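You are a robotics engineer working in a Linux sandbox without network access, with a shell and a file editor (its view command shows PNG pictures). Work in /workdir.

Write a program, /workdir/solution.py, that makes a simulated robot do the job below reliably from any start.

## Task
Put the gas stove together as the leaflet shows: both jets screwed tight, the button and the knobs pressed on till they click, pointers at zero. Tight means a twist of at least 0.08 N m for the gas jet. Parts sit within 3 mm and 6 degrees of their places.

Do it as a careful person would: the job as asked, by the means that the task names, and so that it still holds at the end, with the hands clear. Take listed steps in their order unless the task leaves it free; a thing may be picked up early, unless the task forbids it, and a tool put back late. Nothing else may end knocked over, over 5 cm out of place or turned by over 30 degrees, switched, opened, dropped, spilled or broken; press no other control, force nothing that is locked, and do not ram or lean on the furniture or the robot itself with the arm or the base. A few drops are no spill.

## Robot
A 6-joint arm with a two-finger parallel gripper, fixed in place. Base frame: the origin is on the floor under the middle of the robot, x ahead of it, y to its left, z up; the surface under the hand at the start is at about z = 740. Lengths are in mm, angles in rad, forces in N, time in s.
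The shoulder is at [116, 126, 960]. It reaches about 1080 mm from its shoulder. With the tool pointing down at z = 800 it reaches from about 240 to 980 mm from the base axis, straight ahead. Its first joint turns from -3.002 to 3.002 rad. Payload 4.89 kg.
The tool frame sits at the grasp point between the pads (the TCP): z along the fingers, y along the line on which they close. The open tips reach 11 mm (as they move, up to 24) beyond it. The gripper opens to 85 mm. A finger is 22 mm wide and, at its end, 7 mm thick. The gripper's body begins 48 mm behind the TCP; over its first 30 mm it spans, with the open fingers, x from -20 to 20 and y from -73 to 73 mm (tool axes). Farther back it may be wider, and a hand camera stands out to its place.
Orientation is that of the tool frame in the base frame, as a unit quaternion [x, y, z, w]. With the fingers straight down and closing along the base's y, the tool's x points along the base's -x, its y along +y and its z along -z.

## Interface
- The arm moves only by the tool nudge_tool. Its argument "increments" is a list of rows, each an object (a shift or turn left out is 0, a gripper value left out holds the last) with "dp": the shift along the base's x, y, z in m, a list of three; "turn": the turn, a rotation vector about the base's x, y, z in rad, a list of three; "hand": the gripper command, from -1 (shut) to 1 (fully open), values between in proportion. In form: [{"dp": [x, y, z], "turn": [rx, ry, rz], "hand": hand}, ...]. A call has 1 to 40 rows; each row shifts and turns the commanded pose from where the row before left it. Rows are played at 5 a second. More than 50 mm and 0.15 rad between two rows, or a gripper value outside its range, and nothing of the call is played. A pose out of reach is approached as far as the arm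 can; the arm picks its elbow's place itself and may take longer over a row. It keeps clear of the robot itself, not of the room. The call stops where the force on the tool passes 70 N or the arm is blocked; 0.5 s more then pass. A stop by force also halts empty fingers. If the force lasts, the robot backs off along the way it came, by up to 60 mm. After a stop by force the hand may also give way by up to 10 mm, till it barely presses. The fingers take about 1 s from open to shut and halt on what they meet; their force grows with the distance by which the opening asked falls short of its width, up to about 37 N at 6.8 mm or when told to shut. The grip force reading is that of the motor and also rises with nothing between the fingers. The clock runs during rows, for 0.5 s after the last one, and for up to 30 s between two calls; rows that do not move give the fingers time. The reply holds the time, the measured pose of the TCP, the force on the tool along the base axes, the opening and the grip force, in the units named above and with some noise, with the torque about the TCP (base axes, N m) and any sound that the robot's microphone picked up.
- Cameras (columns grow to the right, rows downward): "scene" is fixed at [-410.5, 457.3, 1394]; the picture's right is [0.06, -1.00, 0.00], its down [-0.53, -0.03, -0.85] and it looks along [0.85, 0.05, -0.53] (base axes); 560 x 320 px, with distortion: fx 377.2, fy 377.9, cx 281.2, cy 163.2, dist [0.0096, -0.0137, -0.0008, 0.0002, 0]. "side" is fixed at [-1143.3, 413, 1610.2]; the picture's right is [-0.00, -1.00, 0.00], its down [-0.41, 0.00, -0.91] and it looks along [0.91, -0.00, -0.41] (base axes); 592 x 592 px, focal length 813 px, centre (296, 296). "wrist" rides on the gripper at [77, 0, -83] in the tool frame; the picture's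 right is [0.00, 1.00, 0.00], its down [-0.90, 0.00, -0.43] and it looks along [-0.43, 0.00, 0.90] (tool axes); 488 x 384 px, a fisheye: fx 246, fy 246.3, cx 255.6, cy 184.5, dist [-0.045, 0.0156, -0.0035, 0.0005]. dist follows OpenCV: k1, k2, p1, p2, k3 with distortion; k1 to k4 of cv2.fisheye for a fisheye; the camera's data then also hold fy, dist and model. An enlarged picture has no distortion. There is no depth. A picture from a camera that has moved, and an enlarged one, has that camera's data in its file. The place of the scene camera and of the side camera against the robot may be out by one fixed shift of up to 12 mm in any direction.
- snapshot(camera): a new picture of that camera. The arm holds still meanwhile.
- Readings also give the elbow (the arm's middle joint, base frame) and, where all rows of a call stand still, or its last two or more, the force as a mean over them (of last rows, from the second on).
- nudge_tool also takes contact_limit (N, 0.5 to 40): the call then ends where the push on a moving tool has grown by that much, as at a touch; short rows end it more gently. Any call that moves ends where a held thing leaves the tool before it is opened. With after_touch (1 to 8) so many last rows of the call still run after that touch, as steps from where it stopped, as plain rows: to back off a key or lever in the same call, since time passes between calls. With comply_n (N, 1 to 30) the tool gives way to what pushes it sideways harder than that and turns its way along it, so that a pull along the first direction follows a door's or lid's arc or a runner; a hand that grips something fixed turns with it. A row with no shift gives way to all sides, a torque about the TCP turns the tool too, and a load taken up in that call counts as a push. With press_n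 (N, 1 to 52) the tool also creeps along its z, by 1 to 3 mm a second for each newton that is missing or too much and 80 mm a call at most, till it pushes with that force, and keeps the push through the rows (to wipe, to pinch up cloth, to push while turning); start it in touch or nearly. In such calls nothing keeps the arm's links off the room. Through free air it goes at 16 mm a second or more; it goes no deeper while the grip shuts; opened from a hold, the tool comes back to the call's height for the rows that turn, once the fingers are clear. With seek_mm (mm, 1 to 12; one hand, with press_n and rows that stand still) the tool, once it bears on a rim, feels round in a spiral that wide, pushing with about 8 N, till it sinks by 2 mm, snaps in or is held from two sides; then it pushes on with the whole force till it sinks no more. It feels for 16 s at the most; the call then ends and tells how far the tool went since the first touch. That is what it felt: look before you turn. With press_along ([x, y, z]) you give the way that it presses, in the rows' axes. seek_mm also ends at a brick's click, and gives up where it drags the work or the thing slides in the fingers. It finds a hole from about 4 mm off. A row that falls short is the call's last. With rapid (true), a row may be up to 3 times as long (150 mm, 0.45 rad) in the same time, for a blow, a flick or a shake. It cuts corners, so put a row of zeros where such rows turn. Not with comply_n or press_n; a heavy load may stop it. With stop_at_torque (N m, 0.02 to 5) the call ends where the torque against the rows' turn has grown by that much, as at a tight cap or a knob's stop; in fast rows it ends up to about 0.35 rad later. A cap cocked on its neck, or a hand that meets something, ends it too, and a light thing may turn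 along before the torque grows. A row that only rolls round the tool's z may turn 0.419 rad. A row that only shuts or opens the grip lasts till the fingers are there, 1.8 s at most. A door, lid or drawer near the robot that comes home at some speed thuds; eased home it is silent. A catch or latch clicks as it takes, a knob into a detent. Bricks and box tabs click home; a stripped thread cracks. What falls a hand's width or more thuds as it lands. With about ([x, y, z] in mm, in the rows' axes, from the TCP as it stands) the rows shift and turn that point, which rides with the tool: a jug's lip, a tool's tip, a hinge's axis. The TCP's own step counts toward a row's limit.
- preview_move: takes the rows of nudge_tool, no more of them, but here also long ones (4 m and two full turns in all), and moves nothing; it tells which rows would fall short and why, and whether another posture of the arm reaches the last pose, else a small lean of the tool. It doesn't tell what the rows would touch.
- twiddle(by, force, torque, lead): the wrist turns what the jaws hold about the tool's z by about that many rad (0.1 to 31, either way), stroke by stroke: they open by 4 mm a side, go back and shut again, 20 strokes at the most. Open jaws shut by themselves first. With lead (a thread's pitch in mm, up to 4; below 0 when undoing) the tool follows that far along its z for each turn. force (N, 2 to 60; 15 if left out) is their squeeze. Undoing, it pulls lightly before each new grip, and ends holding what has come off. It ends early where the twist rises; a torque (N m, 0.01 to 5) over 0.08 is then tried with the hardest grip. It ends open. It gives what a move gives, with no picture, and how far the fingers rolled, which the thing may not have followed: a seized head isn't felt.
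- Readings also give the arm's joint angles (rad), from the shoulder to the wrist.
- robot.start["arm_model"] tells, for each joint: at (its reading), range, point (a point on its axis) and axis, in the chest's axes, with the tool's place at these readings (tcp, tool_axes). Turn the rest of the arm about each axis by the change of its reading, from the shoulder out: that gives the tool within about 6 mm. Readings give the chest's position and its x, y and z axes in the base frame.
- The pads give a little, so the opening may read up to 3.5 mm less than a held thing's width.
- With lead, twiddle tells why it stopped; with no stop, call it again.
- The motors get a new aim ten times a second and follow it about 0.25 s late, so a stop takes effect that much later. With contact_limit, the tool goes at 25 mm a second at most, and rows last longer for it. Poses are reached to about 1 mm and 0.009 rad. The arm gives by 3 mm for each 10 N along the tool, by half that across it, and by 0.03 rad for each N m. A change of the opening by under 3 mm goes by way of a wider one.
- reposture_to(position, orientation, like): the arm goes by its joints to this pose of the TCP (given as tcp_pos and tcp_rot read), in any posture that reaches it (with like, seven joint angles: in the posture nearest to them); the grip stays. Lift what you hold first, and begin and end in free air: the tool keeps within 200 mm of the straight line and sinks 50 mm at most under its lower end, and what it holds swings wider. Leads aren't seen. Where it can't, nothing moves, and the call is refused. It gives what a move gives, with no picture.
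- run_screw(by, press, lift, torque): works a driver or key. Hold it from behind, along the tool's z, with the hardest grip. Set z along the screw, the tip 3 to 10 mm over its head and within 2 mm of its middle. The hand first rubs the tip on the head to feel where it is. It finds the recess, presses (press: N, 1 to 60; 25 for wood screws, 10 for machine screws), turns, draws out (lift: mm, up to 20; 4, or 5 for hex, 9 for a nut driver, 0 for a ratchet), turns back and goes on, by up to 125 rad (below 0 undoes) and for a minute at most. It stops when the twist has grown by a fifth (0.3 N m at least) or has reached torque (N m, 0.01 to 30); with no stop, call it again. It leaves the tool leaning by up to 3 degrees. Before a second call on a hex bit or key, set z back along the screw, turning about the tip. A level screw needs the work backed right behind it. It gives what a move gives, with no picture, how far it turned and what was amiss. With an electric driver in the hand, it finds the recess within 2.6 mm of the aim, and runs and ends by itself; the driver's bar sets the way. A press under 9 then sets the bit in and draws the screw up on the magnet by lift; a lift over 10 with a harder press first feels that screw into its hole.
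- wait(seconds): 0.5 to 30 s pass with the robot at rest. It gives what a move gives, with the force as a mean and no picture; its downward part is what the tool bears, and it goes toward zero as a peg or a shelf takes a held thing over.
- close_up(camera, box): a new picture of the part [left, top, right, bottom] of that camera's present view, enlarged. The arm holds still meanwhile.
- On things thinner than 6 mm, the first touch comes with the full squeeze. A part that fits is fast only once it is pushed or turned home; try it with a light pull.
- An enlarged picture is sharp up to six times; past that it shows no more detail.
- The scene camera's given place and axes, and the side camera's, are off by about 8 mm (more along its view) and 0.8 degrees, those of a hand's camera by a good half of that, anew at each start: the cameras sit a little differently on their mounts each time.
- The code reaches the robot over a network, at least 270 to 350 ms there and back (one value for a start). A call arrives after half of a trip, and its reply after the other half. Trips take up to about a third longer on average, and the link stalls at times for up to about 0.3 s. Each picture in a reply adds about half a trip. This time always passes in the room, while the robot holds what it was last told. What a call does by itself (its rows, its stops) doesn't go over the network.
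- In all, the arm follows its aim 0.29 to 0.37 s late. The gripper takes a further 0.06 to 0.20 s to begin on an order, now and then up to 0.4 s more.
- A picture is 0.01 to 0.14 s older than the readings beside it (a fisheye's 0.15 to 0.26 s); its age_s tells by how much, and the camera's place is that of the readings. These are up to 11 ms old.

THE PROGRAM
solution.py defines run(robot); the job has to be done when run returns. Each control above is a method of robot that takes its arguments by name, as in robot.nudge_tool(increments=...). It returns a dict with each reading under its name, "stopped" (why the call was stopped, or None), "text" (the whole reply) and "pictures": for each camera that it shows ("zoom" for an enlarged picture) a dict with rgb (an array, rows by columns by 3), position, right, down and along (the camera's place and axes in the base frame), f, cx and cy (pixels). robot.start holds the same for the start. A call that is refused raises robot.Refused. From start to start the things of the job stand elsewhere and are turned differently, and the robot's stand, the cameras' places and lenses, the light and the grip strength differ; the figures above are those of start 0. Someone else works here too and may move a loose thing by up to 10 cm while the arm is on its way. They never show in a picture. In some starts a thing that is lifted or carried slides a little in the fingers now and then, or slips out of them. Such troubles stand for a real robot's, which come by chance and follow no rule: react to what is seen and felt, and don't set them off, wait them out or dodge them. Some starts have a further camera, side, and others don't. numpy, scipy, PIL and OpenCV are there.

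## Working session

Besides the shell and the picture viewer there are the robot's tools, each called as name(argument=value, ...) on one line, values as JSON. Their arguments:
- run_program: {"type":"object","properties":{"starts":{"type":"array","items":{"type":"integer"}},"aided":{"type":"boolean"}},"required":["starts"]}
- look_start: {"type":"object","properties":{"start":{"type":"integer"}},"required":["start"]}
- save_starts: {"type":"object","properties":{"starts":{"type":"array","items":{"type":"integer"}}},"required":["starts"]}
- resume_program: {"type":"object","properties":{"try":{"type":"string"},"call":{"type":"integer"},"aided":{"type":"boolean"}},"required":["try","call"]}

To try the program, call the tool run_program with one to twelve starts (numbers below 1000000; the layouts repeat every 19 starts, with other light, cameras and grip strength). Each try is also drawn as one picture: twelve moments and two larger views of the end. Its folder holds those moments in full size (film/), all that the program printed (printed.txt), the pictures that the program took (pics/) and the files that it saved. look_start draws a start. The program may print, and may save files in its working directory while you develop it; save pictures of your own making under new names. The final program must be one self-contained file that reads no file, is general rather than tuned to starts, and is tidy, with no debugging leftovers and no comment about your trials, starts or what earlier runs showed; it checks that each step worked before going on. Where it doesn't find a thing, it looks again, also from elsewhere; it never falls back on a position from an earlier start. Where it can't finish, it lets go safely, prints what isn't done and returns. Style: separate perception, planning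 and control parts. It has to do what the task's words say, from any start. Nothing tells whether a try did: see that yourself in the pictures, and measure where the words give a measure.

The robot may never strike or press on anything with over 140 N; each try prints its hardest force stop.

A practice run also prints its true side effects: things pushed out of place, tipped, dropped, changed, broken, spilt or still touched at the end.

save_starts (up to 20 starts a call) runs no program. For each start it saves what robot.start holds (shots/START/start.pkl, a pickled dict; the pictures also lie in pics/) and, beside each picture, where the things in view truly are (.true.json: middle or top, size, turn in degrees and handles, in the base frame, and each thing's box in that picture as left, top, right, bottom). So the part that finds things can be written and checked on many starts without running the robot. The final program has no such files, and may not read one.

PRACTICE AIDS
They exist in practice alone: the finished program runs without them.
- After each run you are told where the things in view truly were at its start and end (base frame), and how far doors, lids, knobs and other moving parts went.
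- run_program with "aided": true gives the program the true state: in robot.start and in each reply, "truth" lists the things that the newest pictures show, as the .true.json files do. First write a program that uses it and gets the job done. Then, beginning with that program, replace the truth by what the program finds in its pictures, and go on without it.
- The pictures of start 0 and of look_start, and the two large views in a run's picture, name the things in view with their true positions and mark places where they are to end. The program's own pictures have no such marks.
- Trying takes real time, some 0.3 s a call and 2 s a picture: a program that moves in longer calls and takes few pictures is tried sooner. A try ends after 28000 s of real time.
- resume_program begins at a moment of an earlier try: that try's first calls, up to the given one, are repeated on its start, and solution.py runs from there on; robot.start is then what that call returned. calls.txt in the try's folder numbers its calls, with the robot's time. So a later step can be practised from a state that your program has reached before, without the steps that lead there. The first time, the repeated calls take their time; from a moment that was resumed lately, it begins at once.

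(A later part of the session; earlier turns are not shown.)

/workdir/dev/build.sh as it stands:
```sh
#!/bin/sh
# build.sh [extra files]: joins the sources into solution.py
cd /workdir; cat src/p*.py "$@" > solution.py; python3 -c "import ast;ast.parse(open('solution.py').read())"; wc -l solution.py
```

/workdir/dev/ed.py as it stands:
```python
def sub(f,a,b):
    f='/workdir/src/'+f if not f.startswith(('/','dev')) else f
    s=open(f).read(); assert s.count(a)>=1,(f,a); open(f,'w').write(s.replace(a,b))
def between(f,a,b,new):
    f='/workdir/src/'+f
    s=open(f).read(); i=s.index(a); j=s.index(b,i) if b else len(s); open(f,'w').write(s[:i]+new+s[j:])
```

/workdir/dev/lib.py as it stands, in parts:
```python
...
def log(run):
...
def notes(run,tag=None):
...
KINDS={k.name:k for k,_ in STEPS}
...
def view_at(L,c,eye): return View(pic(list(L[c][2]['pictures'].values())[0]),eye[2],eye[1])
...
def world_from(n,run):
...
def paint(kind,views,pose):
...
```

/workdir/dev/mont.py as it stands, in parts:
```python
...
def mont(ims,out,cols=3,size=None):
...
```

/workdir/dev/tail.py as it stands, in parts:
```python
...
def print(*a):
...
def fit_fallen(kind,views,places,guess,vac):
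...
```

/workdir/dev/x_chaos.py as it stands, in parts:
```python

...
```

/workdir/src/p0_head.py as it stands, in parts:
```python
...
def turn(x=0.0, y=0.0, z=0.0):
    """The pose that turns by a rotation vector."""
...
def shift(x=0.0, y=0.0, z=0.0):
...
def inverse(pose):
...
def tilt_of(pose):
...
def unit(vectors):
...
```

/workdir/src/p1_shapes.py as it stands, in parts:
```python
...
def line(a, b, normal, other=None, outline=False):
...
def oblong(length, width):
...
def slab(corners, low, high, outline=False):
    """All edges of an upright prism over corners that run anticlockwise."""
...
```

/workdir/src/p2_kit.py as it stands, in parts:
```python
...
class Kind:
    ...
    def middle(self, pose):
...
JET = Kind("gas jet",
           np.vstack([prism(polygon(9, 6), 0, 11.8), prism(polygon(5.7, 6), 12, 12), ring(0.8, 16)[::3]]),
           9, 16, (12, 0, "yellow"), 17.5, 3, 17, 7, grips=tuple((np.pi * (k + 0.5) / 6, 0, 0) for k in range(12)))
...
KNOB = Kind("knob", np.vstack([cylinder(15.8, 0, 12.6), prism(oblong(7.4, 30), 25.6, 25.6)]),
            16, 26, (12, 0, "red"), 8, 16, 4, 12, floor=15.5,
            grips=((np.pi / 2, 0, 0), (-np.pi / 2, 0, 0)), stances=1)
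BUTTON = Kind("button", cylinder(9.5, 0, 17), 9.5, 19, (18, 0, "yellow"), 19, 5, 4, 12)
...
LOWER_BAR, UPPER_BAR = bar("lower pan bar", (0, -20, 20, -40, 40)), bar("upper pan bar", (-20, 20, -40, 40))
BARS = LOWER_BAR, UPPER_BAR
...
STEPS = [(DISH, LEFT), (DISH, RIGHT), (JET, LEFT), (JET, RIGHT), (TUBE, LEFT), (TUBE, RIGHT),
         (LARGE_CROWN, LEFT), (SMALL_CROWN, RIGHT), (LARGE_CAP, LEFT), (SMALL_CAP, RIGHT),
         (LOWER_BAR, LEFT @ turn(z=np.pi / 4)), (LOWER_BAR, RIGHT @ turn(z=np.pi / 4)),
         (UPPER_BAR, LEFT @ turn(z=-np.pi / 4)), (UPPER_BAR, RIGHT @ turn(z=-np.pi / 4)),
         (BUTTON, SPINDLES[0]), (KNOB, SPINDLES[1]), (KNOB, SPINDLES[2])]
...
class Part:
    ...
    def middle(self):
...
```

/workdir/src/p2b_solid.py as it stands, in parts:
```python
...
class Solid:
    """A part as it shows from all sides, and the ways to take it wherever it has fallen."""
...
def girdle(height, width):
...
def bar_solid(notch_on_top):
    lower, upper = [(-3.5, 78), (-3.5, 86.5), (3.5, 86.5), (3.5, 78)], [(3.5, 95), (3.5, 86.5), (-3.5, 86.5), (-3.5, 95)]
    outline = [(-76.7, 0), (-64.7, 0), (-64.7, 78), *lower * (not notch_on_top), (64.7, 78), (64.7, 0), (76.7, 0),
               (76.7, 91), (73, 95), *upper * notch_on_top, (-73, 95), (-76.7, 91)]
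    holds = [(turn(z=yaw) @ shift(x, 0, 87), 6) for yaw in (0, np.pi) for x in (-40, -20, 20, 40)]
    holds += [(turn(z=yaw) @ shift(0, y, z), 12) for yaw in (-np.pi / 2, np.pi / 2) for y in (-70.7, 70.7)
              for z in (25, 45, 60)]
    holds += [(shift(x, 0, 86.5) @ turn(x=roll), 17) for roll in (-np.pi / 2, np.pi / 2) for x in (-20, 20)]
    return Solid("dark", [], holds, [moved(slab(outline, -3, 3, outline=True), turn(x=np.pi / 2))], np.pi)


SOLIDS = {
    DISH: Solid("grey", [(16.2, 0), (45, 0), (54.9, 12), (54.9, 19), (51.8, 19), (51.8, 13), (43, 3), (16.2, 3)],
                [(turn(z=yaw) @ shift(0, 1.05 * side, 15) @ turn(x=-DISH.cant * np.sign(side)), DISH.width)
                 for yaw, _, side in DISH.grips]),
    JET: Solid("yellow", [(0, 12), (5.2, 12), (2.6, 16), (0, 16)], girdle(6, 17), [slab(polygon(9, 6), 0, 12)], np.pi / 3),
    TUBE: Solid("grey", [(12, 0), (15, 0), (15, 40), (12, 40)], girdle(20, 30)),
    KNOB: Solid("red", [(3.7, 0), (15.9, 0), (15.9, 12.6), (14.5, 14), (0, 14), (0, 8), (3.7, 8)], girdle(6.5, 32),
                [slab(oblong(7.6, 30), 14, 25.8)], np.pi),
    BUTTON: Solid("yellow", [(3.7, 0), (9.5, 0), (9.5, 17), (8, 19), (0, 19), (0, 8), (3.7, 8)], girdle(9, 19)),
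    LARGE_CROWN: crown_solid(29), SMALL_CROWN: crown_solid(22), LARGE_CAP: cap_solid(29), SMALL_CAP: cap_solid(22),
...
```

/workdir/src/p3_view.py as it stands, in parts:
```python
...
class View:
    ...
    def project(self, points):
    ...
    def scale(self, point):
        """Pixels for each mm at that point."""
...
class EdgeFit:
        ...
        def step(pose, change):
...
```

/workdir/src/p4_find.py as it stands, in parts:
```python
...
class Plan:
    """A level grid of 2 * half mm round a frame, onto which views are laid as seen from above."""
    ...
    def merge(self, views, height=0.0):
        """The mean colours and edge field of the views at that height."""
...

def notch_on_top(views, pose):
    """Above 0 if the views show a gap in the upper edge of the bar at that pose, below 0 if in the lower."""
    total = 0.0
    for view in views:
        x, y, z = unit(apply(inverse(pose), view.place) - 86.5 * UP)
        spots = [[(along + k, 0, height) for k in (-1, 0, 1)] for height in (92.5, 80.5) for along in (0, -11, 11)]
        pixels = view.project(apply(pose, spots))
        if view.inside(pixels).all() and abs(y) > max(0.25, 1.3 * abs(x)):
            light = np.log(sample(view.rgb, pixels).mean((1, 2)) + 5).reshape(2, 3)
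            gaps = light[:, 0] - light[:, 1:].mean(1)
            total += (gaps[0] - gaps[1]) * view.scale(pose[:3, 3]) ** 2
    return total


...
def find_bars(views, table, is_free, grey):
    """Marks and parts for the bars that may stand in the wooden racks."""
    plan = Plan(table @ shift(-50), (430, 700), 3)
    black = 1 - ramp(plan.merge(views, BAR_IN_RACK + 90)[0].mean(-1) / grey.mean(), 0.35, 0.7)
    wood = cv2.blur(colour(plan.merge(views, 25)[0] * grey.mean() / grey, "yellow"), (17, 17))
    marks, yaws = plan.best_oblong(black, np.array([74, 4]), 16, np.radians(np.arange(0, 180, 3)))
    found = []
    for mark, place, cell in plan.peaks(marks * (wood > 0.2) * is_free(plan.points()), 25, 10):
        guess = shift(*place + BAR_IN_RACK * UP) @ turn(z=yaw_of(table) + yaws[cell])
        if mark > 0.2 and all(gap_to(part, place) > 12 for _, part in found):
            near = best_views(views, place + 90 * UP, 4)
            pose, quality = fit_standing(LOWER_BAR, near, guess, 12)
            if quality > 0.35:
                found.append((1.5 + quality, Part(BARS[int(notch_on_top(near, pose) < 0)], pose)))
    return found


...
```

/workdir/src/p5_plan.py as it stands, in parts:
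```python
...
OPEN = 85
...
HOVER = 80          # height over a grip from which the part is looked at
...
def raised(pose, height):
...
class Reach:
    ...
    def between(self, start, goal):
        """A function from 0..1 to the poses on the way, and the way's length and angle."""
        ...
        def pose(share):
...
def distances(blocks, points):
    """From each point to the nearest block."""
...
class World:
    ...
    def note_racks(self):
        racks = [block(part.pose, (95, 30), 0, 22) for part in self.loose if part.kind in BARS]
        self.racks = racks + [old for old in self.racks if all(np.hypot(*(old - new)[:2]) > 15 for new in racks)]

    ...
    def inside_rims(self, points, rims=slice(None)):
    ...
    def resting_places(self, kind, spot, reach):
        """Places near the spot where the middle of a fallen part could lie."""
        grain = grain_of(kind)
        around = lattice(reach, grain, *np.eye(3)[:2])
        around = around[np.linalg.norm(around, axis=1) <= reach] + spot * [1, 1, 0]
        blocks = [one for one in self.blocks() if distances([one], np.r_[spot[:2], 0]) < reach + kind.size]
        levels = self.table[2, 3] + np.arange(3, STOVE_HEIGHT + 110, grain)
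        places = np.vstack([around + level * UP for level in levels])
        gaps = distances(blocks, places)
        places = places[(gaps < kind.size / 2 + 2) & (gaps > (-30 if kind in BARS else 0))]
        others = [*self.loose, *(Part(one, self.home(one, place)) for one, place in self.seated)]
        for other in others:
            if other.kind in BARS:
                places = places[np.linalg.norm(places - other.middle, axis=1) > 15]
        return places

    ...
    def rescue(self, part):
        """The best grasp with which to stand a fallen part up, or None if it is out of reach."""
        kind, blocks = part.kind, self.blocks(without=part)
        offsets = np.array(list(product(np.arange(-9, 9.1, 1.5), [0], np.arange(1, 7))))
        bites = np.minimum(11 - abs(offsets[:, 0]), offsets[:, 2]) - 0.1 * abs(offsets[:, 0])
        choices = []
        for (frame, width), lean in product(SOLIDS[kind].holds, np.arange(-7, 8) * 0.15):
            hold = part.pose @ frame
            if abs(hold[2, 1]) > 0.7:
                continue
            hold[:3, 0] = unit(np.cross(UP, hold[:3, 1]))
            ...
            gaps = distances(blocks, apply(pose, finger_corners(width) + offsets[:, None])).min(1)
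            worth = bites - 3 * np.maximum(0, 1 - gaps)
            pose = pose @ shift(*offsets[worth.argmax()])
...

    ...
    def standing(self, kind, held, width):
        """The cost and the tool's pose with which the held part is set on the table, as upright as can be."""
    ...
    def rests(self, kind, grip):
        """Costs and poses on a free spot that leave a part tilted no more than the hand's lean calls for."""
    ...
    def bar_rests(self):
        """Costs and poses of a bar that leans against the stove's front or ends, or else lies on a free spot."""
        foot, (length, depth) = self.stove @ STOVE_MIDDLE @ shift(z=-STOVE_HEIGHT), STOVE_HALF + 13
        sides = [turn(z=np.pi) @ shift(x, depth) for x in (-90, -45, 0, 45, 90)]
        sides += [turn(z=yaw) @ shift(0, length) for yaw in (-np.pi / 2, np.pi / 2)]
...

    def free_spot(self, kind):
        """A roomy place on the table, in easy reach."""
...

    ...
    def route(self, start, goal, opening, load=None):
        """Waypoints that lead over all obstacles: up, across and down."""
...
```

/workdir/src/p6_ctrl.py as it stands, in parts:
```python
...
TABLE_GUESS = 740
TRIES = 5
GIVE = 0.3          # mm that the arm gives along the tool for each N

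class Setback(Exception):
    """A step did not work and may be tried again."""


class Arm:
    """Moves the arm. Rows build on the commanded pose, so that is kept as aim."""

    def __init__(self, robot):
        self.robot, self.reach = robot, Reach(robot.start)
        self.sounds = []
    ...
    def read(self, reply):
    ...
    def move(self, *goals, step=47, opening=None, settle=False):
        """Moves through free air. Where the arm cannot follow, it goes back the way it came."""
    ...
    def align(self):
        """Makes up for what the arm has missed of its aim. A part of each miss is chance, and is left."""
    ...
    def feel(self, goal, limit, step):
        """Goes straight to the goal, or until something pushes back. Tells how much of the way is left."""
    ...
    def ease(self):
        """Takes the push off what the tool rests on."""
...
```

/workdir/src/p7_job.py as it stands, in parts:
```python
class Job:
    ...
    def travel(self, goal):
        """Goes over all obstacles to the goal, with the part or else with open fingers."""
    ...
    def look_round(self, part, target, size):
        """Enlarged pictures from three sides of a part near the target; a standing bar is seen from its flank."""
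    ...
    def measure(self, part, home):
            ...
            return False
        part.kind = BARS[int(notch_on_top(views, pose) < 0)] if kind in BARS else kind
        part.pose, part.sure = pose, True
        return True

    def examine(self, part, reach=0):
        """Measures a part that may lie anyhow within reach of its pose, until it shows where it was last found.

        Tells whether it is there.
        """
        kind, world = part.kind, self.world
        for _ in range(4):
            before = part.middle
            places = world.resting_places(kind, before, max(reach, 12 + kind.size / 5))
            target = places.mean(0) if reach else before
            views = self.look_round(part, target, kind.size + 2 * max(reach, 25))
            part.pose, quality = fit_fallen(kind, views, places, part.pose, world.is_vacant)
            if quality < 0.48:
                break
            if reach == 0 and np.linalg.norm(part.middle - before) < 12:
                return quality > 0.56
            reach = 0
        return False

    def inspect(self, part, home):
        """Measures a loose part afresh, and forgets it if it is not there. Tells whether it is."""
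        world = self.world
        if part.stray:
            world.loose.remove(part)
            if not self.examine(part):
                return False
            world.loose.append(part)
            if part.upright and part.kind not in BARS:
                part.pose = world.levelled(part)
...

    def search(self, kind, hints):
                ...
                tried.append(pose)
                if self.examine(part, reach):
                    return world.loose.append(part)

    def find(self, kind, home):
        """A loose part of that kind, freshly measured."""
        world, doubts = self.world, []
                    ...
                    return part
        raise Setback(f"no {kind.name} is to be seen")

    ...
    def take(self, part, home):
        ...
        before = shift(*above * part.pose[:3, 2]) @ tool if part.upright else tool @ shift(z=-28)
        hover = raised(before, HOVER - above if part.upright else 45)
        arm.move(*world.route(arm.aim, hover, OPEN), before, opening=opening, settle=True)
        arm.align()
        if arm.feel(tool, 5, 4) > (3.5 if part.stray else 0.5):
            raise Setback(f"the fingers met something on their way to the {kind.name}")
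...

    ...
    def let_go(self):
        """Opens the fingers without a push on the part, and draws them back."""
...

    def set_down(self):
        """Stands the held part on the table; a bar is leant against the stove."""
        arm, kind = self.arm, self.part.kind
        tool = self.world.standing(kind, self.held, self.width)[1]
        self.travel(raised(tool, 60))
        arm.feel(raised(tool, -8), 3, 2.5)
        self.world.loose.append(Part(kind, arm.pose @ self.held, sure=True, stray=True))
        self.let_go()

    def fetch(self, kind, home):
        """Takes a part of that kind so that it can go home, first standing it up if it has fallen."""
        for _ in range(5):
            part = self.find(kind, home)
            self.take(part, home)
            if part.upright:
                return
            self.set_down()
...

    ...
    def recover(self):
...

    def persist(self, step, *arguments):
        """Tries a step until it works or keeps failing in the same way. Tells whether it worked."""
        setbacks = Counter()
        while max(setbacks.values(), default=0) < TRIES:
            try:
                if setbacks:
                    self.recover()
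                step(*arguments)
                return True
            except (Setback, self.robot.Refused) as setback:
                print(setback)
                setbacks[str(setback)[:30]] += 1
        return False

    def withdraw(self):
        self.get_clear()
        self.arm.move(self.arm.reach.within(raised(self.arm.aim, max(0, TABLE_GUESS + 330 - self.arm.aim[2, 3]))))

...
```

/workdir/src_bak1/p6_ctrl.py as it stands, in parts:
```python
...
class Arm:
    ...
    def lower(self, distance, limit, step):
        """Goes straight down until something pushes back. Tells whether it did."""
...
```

```bash
cd /workdir; cp -r src src_bak3; cat dev/x_prop.py; cat > /tmp/e1.py <<'EOF'
exec(open('/workdir/dev/ed.py').read())
# 1. kinds of strays, bounded loops
between('p7_job.py','    def examine(self','    def inspect(self','''    def examine(self, part, reach=0):
        """Measures a part that may lie anyhow within reach of its pose, until it shows where it was last found.

        Tells whether it is there, and puts its kind right.
        """
        world = self.world
        for _ in range(4):
            kind, before = part.kind, part.middle
            places = world.resting_places(kind, before, max(reach, 12 + kind.size / 5))
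            if len(places) == 0:
                break
            target = places.mean(0) if reach else before
            views = self.look_round(part, target, kind.size + 2 * max(reach, 25))
            kinds = (JET, BUTTON) if kind in (JET, BUTTON) and not part.sure else (kind,)
            fits = {one: fit_fallen(one, views, places, part.pose, world.is_vacant) for one in kinds}
            part.kind = max(fits, key=lambda one: fits[one][1])
            part.pose, quality = fits[part.kind]
            if quality < 0.48:
                break
            if reach == 0 and np.linalg.norm(part.middle - before) < 12:
                if kind in BARS:
                    part.kind = bar_kind(kind, views, part.pose)
                part.sure = True
                return quality > (0.62 if kind in BARS and not part.upright else 0.56)
            reach = 0
        return False

''')
sub('p7_job.py','''        part.kind = BARS[int(notch_on_top(views, pose) < 0)] if kind in BARS else kind
''','''        part.kind = bar_kind(kind, views, pose) if kind in BARS else kind
''')
sub('p4_find.py','''def notch_on_top(views, pose):
    """Above 0 if the views show a gap in the upper edge of the bar at that pose, below 0 if in the lower."""
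''','''def bar_kind(guess, views, pose):
    """The kind of the bar at that pose: a lower one has a gap in its upper edge. The guess if no view shows it."""
''')
sub('p4_find.py','''view.scale(pose[:3, 3]) ** 2
    return total
''','''view.scale(pose[:3, 3]) ** 2
    return BARS[int(total < 0)] if total else guess
''')
sub('p4_find.py','Part(BARS[int(notch_on_top(near, pose) < 0)], pose)','Part(bar_kind(LOWER_BAR, near, pose), pose)')
sub('p7_job.py','''                if self.examine(part, reach):
                    return world.loose.append(part)
''','''                if self.examine(part, reach):
                    world.loose.append(part)
                    if part.kind is kind:
                        return
''')
sub('p7_job.py','raise Setback(f"no {kind.name} is to be seen")','raise Lost(f"no {kind.name} is to be seen")')
sub('p6_ctrl.py','''TRIES = 5
''','')
sub('p6_ctrl.py','''    """A step did not work and may be tried again."""
''','''    """A step did not work and may be tried again."""
    tries = 6


class Lost(Setback):
    """A part was not found anywhere."""
    tries = 2
''')
between('p7_job.py','    def persist(self','    def withdraw(self','''    def persist(self, step, *arguments):
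        """Tries a step until it works or keeps failing. Tells whether it worked."""
        setbacks = Counter()
        for _ in range(14):
            try:
                if setbacks:
                    self.recover()
                step(*arguments)
                return True
            except (Setback, self.robot.Refused, ValueError, np.linalg.LinAlgError) as setback:
                print(setback)
                setbacks[str(setback)[:30]] += 1
                if setbacks[str(setback)[:30]] >= getattr(setback, "tries", 3):
                    break
        return False

''')
# 4. strays: guarded descent, places inside the rims
sub('p7_job.py','''        hover = raised(before, HOVER - above if part.upright else 45)
        arm.move(*world.route(arm.aim, hover, OPEN), before, opening=opening, settle=True)
        arm.align()
''','''        way = world.route(arm.aim, raised(before, HOVER - above if part.upright else 45), OPEN)
        if part.stray:
            arm.move(*way[:-1], opening=opening)
            if max(arm.feel(goal, 8, 5) for goal in (way[-1], before)) > 0.5:
                raise Setback(f"the hand met something over the {kind.name}")
            way = []
        arm.move(*way, before, opening=opening, settle=True)
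        arm.align()
''')
sub('p5_plan.py','''(gaps > (-30 if kind in BARS else 0))]''','''(gaps > (-30 if kind in BARS else 0)) & (self.inside_rims(places) > -5)]''')
# 3. leg grip
sub('p2b_solid.py','''    holds += [(turn(z=yaw) @ shift(0, y, z), 12) for yaw in (-np.pi / 2, np.pi / 2) for y in (-70.7, 70.7)
              for z in (25, 45, 60)]
''','''    holds += [(turn(z=yaw) @ shift(0, y, 63), 12) for yaw in (-np.pi / 2, np.pi / 2) for y in (-70.7, 70.7)]
''')
sub('p5_plan.py','worth = bites - 3 * np.maximum(0, 1 - gaps)','worth = bites - 3 * np.maximum(0, (-1 if kind in BARS else 1) - gaps)')
EOF
python3 /tmp/e1.py; grep -n "TRIES\|notch_on_top" src/*.py
```

```text
_OVERVIEW=False; _WATCH=900
def _truth_of(j,at,show=''):
    r=j.robot.snapshot(camera='scene'); ts=[t for t in r['truth'] if 'pan bar' in t['name']]
    t=min(ts,key=lambda t:np.linalg.norm(np.array(t['centre'])-at))
    print(show,'truth',apply(inverse(j.world.stove@STOVE_MIDDLE),t['centre']).round().tolist(),'tilt',t['tilt'],'off',(t['centre']-at).round().tolist()); return t
def _locate(j,kind,at,show=''):
    t=_truth_of(j,at,show); c=np.array(t['centre'],float)
    ps=[shift(*c)@turn(z=np.radians(t['yaw']))@turn(x=s*np.radians(t['tilt']))@shift(z=-47.5) for s in (1,-1)]
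    views=j.look_round(Part(kind,ps[0]),c,230); fit=SolidFit(kind,views)
    p=max((fit.polish(p) for p in ps),key=fit.quality); return Part(kind,p,True,True)
def _exp(j):
    j.prepare(); w=j.world; a=j.arm; home=w.home(LOWER_BAR,STEPS[10][1])
    part=j.find(LOWER_BAR,home); foot=w.stove@STOVE_MIDDLE@shift(z=-STOVE_HEIGHT)
    def rest(d,lean):
        best=min(((w.cost(p@inverse(j.held),j.width+12,w.blocks(),60)+c,p) for c,q in w.bar_rests() if c<400
                  for s in [np.sign((q[:3,1]@(q-foot)[:3,3]))] for p in [q@turn(x=-0.1*s)@shift(0,s*(d-13))@turn(x=lean*s)]),key=lambda t:t[0])
        return best[1]
    def put(pose,show):
        tool=pose@inverse(j.held); j.travel(raised(tool,60)); k=j.part.kind
        _truth_of(j,k.middle(a.pose@j.held),'held')
        a.feel(raised(tool,-8),3,2.5); m=k.middle(a.pose@j.held); _truth_of(j,m,'down')
        a.ease(); a.grip(j.width+12); _truth_of(j,m,'open')
        j.part=None; a.move(a.aim@shift(z=-35),step=10); a.move(raised(a.aim,60))
        p=_locate(j,k,m,show); w.loose.append(p); return p
    def grab(part):
        j.take(part,home)
    for d,lean in ((13,.1),(10,.1),(8,.07),(7,.04),(16,.2)):
        if not part.upright: break
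        grab(part); part=put(rest(d,lean),'PROP %s %s'%(d,lean))
    for n in range(6):
        if part.upright:
            grab(part); p=w.bar_rests()
            pose=rest(50,0.5); tool=pose@inverse(j.held); j.travel(raised(tool,60)); a.feel(raised(tool,-8),3,2.5); m=part.kind.middle(a.pose@j.held); j.let_go(); a.move(raised(a.aim,60))
            part=_locate(j,part.kind,m,'FELL'); w.loose.append(part)
            if part.upright: continue
        z=(60,66,60,66,45,72)[n]
        SOLIDS[part.kind].holds=[(turn(z=yaw)@shift(0,y,z),12) for yaw in (-np.pi/2,np.pi/2) for y in (-70.7,70.7)]
        w.failed.clear()
        try:
            grab(part); print('tip',apply(inverse(j.held),[0,0,24]).round())
            _truth_of(j,part.kind.middle(a.pose@j.held),'lifted')
            part=put(rest(10,.1),'LEGPROP')
        except Setback as e:
            print(e); j.part=None; a.move(raised(a.aim,60),opening=OPEN); w.loose=[p for p in w.loose if p is not part]; part=_locate(j,part.kind,part.middle,'LOST'); w.loose.append(part)
Job.run=_exp
src/p2b_solid.py:30:def bar_solid(notch_on_top):
src/p2b_solid.py:32:    outline = [(-76.7, 0), (-64.7, 0), (-64.7, 78), *lower * (not notch_on_top), (64.7, 78), (64.7, 0), (76.7, 0),
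src/p2b_solid.py:33:               (76.7, 91), (73, 95), *upper * notch_on_top, (-73, 95), (-76.7, 91)]
```

```bash
cd /workdir; cat > /tmp/e2.py <<'EOF'
exec(open('/workdir/dev/ed.py').read())
sub('p7_job.py','if max(arm.feel(goal, 8, 5) for goal in (way[-1], before)) > 0.5:','if any(arm.feel(goal, 8, 5) > 0.5 for goal in (way[-1], before)):')
between('p7_job.py','    def set_down(self','    def fetch(self','''    def set_down(self):
        """Stands the held part on the table. A bar comes down beside the stove and is then leant against it."""
        arm, kind = self.arm, self.part.kind
        tool = self.world.standing(kind, self.held, self.width)[1]
        aside = self.world.off_the_wall(kind, tool @ self.held)
        self.travel(raised(shift(*aside) @ tool, 60))
        arm.feel(raised(shift(*aside) @ tool, -8), 3, 2.5)
        if aside.any():
            arm.ease()
            arm.feel(raised(shift(*-0.1 * aside) @ arm.aim, 2), 5, 1)
            arm.feel(shift(*-1.1 * aside) @ arm.aim, 2.5, 1.5)
            arm.feel(raised(arm.aim, -8), 3, 1.5)
        self.world.loose.append(Part(kind, arm.pose @ self.held, sure=True, stray=True))
        self.let_go()

''')
sub('p5_plan.py','STOVE_HALF + 13\n','STOVE_HALF + 9.5\n')
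sub('p5_plan.py','''    def free_spot(self, kind):''','''    def off_the_wall(self, kind, pose):
        """The way from where a bar leans against the stove to where it can come down freely; zero for other rests."""
        if not (kind in BARS and Part(kind, pose).upright):
            return np.zeros(3)
        return -20 * unit(pose[:3, 2] * [1, 1, 0])

    def free_spot(self, kind):''')
EOF
python3 /tmp/e2.py
cat > /tmp/k.py <<'EOF'
exec(open('/workdir/dev/lib.py').read())
run='021_start11'
ns=[n for n in notes(run,'fallen') if n['kind']=='knob']
for n in ns: print(n['call'],n['spot'].round(),round(n['q'],2),KNOB.middle(n['pose']).round(),[ (t['centre'],t.get('tilt')) for t in n['truth'] if 'knob' in t['name']])
n=[n for n in ns if n['call']==1050][0]
W,views=world_from(n,run)
ims=[]
m=KNOB.middle(n['pose'])
for v in views:
    c=v.project(m); s=int(30/v.scale(m)) if v.scale(m)<1 else int(30*v.scale(m))
    im=(255*(v.rgb/255)**.7).astype(np.uint8)[...,::-1]
    print(im.shape,c,v.scale(m))
    x,y=map(int,c); ims.append(cv2.resize(im[max(0,y-s):y+s,max(0,x-s):x+s],(400,400),interpolation=cv2.INTER_CUBIC))
mont(ims,'pics/a.png',3,400)
EOF
python3 /tmp/k.py
```

```text
963 [585. 196. 823.] 0.22 [603. 195. 870.] [([672.0, 442.0, 756.0], 88)]
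972 [653. 156. 846.] 0.21 [620. 179. 807.] [([672.0, 442.0, 756.0], 88)]
1024 [669. 437. 771.] 0.41 [664. 432. 755.] [([672.0, 442.0, 756.0], 88)]
1050 [669. 438. 769.] 0.43 [664. 432. 755.] [([672.0, 442.0, 756.0], 88)]
1079 [669. 437. 771.] 0.39 [664. 432. 755.] [([672.0, 442.0, 756.0], 88)]
1107 [669. 438. 769.] 0.41 [664. 432. 755.] [([672.0, 442.0, 756.0], 88)]
1136 [669. 437. 771.] 0.4 [664. 432. 755.] [([672.0, 442.0, 756.0], 88)]
1167 [669. 438. 769.] 0.42 [664. 432. 755.] [([672.0, 442.0, 756.0], 88)]
1200 [669. 437. 771.] 0.39 [664. 432. 755.] [([672.0, 442.0, 756.0], 88)]
1233 [669. 438. 769.] 0.42 [664. 432. 755.] [([672.0, 442.0, 756.0], 88)]
1267 [669. 437. 771.] 0.38 [664. 432. 755.] [([672.0, 442.0, 756.0], 88)]
1300 [669. 438. 769.] 0.42 [664. 432. 755.] [([672.0, 442.0, 756.0], 88)]
(488, 488, 3) [216.43499671 246.08773071] 2.6805418114535615
(488, 488, 3) [236.3500953  241.85133045] 2.6708295615296556
(488, 488, 3) [236.55768112 277.40642442] 2.571216694918523
```

View /workdir/pics/a.png

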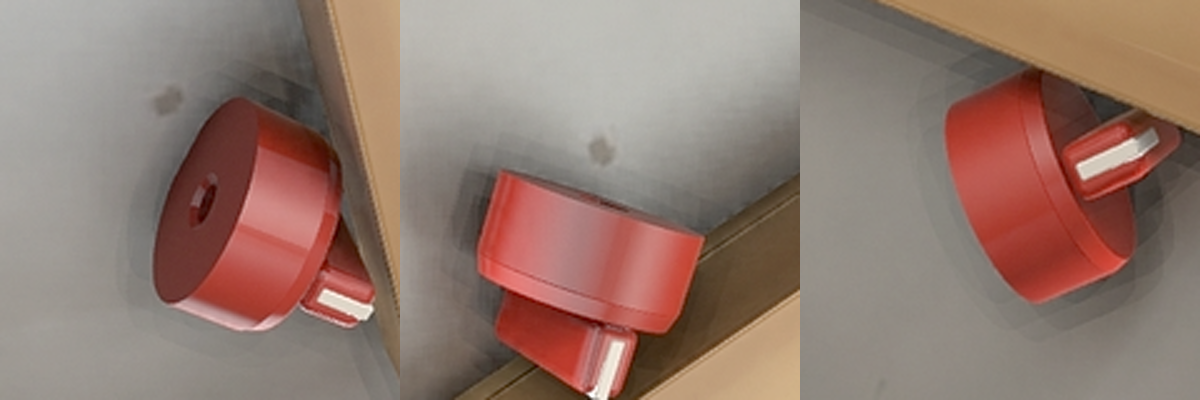

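```bash
cd /workdir; cat > /tmp/k.py <<'EOF'
exec(open('/workdir/dev/lib.py').read())
run='021_start11'
ns=[n for n in notes(run,'fallen') if n['kind']=='knob']
n=[n for n in ns if n['call']==1050][0]
W,views=world_from(n,run)
print([ (t['name'],t['centre'],t['size'],t.get('yaw')) for t in n['truth'] if 'rack' in t['name']])
print(np.round(W.racks,1), distances(W.racks,np.array([672,442,756.])))
for f in glob.glob('shots/*/pics/*scene*.true.json')[:3]:
    d=json.load(open(f)); d=d if isinstance(d,list) else d.get('things',d)
    print([ (t['name'],t.get('size')) for t in d if 'pan bar' not in t['name']][:20])
spot=np.array([669,438,769.])
for slack in (0,6):
    W2=replace(W,racks=[r-[0,0,0,slack,slack,0,0] for r in W.racks])
    pl=W2.resting_places(KNOB,spot,25)
    p,q=fit_fallen(KNOB,views,pl,n['guess'],W2.is_vacant); print(slack,KNOB.middle(p).round(),np.degrees(tilt_of(p)).round(),q)
mont([cv2.resize(i[150:340,140:330],(400,400)) for i in paint(KNOB,views,p)],'pics/a.png',3,400)
EOF
python3 /tmp/k.py
```

```text
[]
[[ 651.9 -348.3   -3.1   95.    30.     0.   767.8]
 [ 618.2  504.4   -3.1   95.    30.     0.   767.8]
 [ 648.3 -308.6    0.1   95.    30.     0.   767.8]
 [ 620.4  464.3   -3.1   95.    30.     0.   767.8]] -4.807317615286934
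[('gas stove body', [360.0, 227.0, 70.0]), ('drip dish', [110.0, 110.0, 19.0]), ('mixer tube', [30.0, 29.0, 40.0]), ('large flame crown', [58.0, 58.0, 24.0]), ('large burner cap', [58.0, 57.0, 14.0]), ('drip dish', [110.0, 110.0, 19.0]), ('mixer tube', [30.0, 29.0, 40.0]), ('small flame crown', [44.0, 44.0, 24.0]), ('small burner cap', [44.0, 43.0, 14.0]), ('gas jet', [18.0, 18.0, 16.0]), ('stove knob', [32.0, 31.0, 26.0]), ('gas jet', [18.0, 18.0, 16.0])]
[('gas stove body', [360.0, 227.0, 70.0]), ('drip dish', [110.0, 110.0, 19.0]), ('mixer tube', [30.0, 29.0, 40.0]), ('large flame crown', [58.0, 58.0, 24.0]), ('large burner cap', [58.0, 57.0, 14.0]), ('drip dish', [110.0, 110.0, 19.0]), ('mixer tube', [30.0, 29.0, 40.0]), ('small flame crown', [44.0, 44.0, 24.0]), ('small burner cap', [44.0, 43.0, 14.0]), ('gas jet', [18.0, 18.0, 16.0]), ('stove knob', [32.0, 31.0, 26.0]), ('gas jet', [18.0, 18.0, 16.0])]
[('gas stove body', [360.0, 227.0, 70.0]), ('drip dish', [110.0, 110.0, 19.0]), ('mixer tube', [30.0, 29.0, 40.0]), ('large flame crown', [58.0, 58.0, 24.0]), ('large burner cap', [58.0, 57.0, 14.0]), ('drip dish', [110.0, 110.0, 19.0]), ('mixer tube', [30.0, 29.0, 40.0]), ('small flame crown', [44.0, 44.0, 24.0]), ('small burner cap', [44.0, 43.0, 14.0]), ('gas jet', [18.0, 18.0, 16.0]), ('stove knob', [32.0, 31.0, 26.0]), ('gas jet', [18.0, 18.0, 16.0])]
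0 [664. 432. 755.] 94.0 0.4222095255872341
6 [672. 442. 755.] 88.0 0.5076202315900542
```

View /workdir/pics/a.png

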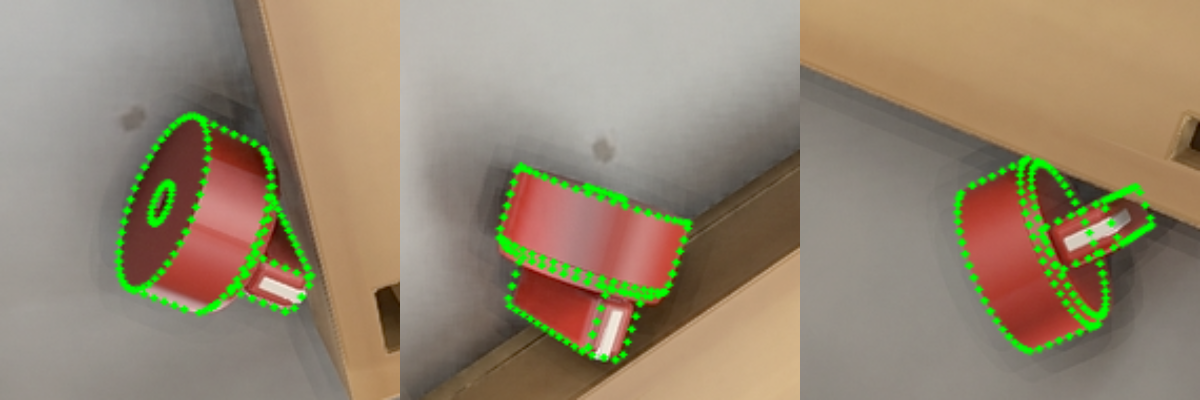

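```bash
cd /workdir; cat > /tmp/k.py <<'EOF'
exec(open('/workdir/dev/lib.py').read())
from collections import defaultdict
D=defaultdict(lambda:([],[]))
for d in sorted(glob.glob('runs/019_*')+glob.glob('runs/020_*')+glob.glob('runs/021_*')):
    if not os.path.exists(d+'/notes.pkl'): continue
    for n in notes(d.split('/')[1],'fallen'):
        k=KINDS[n['kind']]; m=k.middle(n['pose'])
        ts=[np.linalg.norm(m-t['centre']) for t in n['truth'] or [] if k.name.split()[-1] in t['name']]
        if ts: D[k.name.split()[-1]][int(min(ts)>4)].append(int(100*n['q']))
for k,(a,b) in D.items(): print(k,'true',sorted(a),'false',sorted(b)[-12:])
run='021_start11'; L=log(run); n=notes(run,'take_stock')[0]
eye=n['eye']; calls=[c for c in range(1,30) if L[c][2].get('pictures')][:12]
views=[view_at(L,c,eye) for c in calls if 'scene' not in L[c][2]['pictures']]
bars=[p for k,p in n['loose'] if 'bar' in k]
ims=[]
for p in bars[:4:2]+bars[1:2]:
    plan=Plan(p@shift(z=16),(120,60),0.5); rgb=plan.merge(views)[0]; im=np.uint8(255*(rgb/255)**.7)[...,::-1].copy()
    for x in (-95,95): cv2.line(im,(240+2*x,0),(240+2*x,240),(0,255,0))
    for y in (-20,20): cv2.line(im,(0,120+2*y),(480,120+2*y),(0,255,0))
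    ims.append(im)
cv2.imwrite('pics/a.png',np.hstack(ims))
EOF
python3 /tmp/k.py
```

```text
dish true [88, 91, 92, 92] false []
jet true [71, 71, 71, 72] false []
tube true [67, 70, 72, 73, 78] false []
crown true [78, 83, 85, 85, 86] false [51]
cap true [75, 76, 85, 86] false []
bar true [51, 56, 56, 56, 56, 56, 56, 56, 56, 56, 57, 57, 57, 57, 57, 57, 57, 57, 57, 57, 57, 57, 57, 57, 57, 57, 57, 57, 57, 57, 57, 57, 57, 57, 57, 57, 57, 57, 57, 57, 57, 57, 57, 57, 57, 57, 57, 57, 57, 57, 57, 57, 57, 57, 57, 57, 57, 57, 57, 57, 57, 57, 57, 57, 57, 57, 57, 57, 57, 57, 57, 57, 57, 57, 57, 57, 57, 57, 57, 57, 57, 57, 57, 57, 57, 57, 57, 57, 57, 57, 57, 57, 57, 57, 57, 57, 57, 57, 57, 57, 57, 57, 57, 57, 57, 58, 58, 58, 58, 58, 58, 58, 58, 58, 58, 58, 58, 58, 58, 58, 58, 58, 58, 58, 58, 58, 58, 58, 58, 58, 58, 58, 58, 58, 58, 58, 58, 58, 58, 58, 58, 58, 58, 58, 58, 58, 58, 58, 58, 58, 58, 58, 58, 58, 58, 58, 58, 58, 58, 58, 58, 58, 58, 58, 58, 58, 58, 58, 58, 58, 58, 58, 58, 58, 58, 58, 58, 58, 58, 58, 58, 59, 59, 59, 59, 59, 59, 59, 59, 59, 59, 59, 59, 59, 59, 59, 60, 60, 60, 60, 60, 60, 60, 60, 60, 60, 60, 60, 60, 60, 60, 60, 60, 60, 61, 61, 61, 61, 61, 61, 61, 61, 61, 61, 61, 61, 61, 61, 61, 62, 62, 62, 62, 62, 62, 62, 62, 62, 62, 62, 63, 63, 63, 63, 63, 63, 63, 63, 63, 63, 63, 64, 64, 64, 64, 64, 64, 65, 65, 65, 65, 66, 66, 66, 66, 66, 66, 67, 67, 67, 67, 67, 68, 68, 68, 68, 68, 68, 69, 69, 69, 69, 69, 69, 70, 70, 71, 71, 71, 71, 72, 72, 72, 72, 72, 72, 72, 73, 73, 74, 74, 75, 75, 75, 76, 76, 76, 77, 77, 78, 78, 78, 78, 78, 78, 79, 79, 79, 79, 80, 80, 80, 80, 80, 80, 80, 80, 81, 81, 81, 81, 81, 81, 81, 81, 81, 81, 81, 81, 81, 81, 81, 81, 82, 82, 82, 82, 82, 82, 82, 82, 83, 83, 83, 83, 83, 83, 84, 84, 84, 84, 84, 84, 84, 85, 85, 85, 85, 85, 85, 85, 85, 85, 85, 85, 86, 86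, 86, 86, 86, 86, 86, 86, 86, 86, 86, 86, 86, 86, 86, 86, 86, 87, 87, 87, 87, 87, 87, 87, 87, 87, 87, 87, 87, 87, 87, 88, 88, 88, 88, 88, 88, 88, 88, 88, 88, 89, 89, 90] false [47, 48, 48, 51, 51, 53, 53, 53, 56, 56, 57, 58]
knob true [] false [21, 21, 37, 38, 39, 40, 40, 41, 41, 42, 42, 42]
```

View /workdir/pics/a.png

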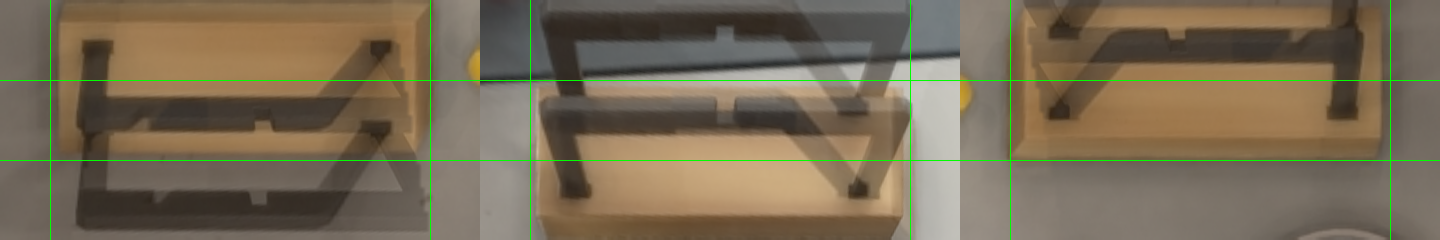

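```bash
cd /workdir; sed -i 's/block(part.pose, (95, 30), 0, 22)/block(part.pose, (92, 20.5), 0, 22)/' src/p5_plan.py; cat > /tmp/k.py <<'EOF'
exec(open('/workdir/dev/lib.py').read())
run='021_start11'
ns=[n for n in notes(run,'fallen') if n['kind']=='knob']
spot=np.array([669,438,769.])
for call in (1050,1079):
  n=[n for n in ns if n['call']==call][0]
  W,views=world_from(n,run)
  W2=replace(W,racks=[r-[0,0,0,3,9.5,0,0] for r in W.racks])
  pl=W2.resting_places(KNOB,spot,25)
  def nb(s): return s[~((abs(s[:,2]-14)<.1))]
  for prof,det in (([(3.7, 0), (15.9, 0), (15.9, 13), (0, 13), (0, 8), (3.7, 8)],slab(oblong(7.6, 30), 14, 25.8)),
     ([(3.7, 0), (15.9, 0), (15.9, 13), (0, 13), (0, 8), (3.7, 8)],slab(oblong(7.6, 30), 14, 25.8,True)),
     ([(3.7, 0), (15.9, 0), (15.9, 13), (0, 13), (0, 8), (3.7, 8)],nb(slab(oblong(7.4, 29), 14, 25.4,True))),
     ([(3.7, 0), (15.9, 0), (15.9, 12.3), (0, 12.3), (0, 8), (3.7, 8)],nb(slab(oblong(7, 28.6), 14, 25.2,True)))):
    SOLIDS[KNOB]=Solid('red',prof,girdle(6.5,32),[det],np.pi); t=time.time()
    p,q=fit_fallen(KNOB,views,pl,n['guess'],W2.is_vacant); print(KNOB.middle(p).round(),np.degrees(tilt_of(p)).round(),round(q,2),round(time.time()-t))
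EOF
python3 /tmp/k.py
```

```text
[672. 442. 756.] 88.0 0.53 41
[672. 442. 756.] 88.0 0.56 41
[672. 442. 756.] 88.0 0.56 44
[672. 442. 756.] 88.0 0.62 47
[672. 442. 756.] 88.0 0.46 36
[672. 442. 756.] 88.0 0.5 35
[672. 442. 756.] 88.0 0.54 32
[672. 442. 756.] 88.0 0.67 32
```

```bash
cd /workdir; cat > /tmp/e3.py <<'EOF'
exec(open('/workdir/dev/ed.py').read())
between('p2b_solid.py','    KNOB: Solid(','    BUTTON: Solid(','''    KNOB: Solid("red", [(3.7, 0), (15.9, 0), (15.9, 12.3), (0, 12.3), (0, 8), (3.7, 8)], girdle(6.5, 32),
                [slab(oblong(7, 28.6), 9, 25.2, outline=True)], np.pi),
''')
sub('p7_job.py','return quality > (0.62 if kind in BARS and not part.upright else 0.56)','return quality > (0.48 if kind is KNOB else 0.62 if kind in BARS and not part.upright else 0.55)')
EOF
python3 /tmp/e3.py; cat > /tmp/k.py <<'EOF'
exec(open('/workdir/dev/lib.py').read())
run='021_start11'
ns=[n for n in notes(run,'fallen') if n['kind']=='knob']
spot=np.array([669,438,769.])
for call in (1050,1079):
    n=[n for n in ns if n['call']==call][0]
    W,views=world_from(n,run)
    W2=replace(W,racks=[r-[0,0,0,3,9.5,0,0] for r in W.racks])
    pl=W2.resting_places(KNOB,spot,25)
    p,q=fit_fallen(KNOB,views,pl,n['guess'],W2.is_vacant); print(KNOB.middle(p).round(),np.degrees(tilt_of(p)).round(),round(q,2))
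g=W2.rescue(Part(KNOB,p)); print(g.width,g.tool.round(2),W2.standing(KNOB,inverse(g.tool)@p,g.width))
EOF
python3 /tmp/k.py
cat > dev/c3.py <<'EOF'
_LAST=99; _SEED=3; _WATCH=2400
_DROP=lambda n,kind: n in (10,13,15,16)
EOF
dev/build.sh dev/state.py dev/x_chaos.py dev/c3.py dev/tail.py
```

```text
[672. 442. 756.] 88.0 0.62
[672. 442. 756.] 88.0 0.66
32 [[  0.73   0.66  -0.17 678.32]
 [  0.63  -0.56   0.53 430.93]
 [  0.26  -0.49  -0.83 776.25]
 [  0.     0.     0.     1.  ]] (np.float64(386.330769151696), array([[   0.43090917,    0.5       ,    0.75121055,  426.41383176],
       [   0.24878552,   -0.8660254 ,    0.43371161, -362.29798356],
       [   0.86742323,    0.        ,   -0.49757105,  774.48482323],
       [   0.        ,    0.        ,    0.        ,    1.        ]]))
2272 solution.py
```

```bash
cd /workdir; cat > dev/c3.py <<'EOF'
_LAST=7; _SEED=3; _WATCH=1500
STEPS[:]=STEPS[14:]+STEPS[10:14]+STEPS[:10]
_DROP=lambda n,kind: n in (1,2,3,6)
EOF
dev/build.sh dev/state.py dev/x_chaos.py dev/c3.py dev/tail.py
```

```text
2273 solution.py
```

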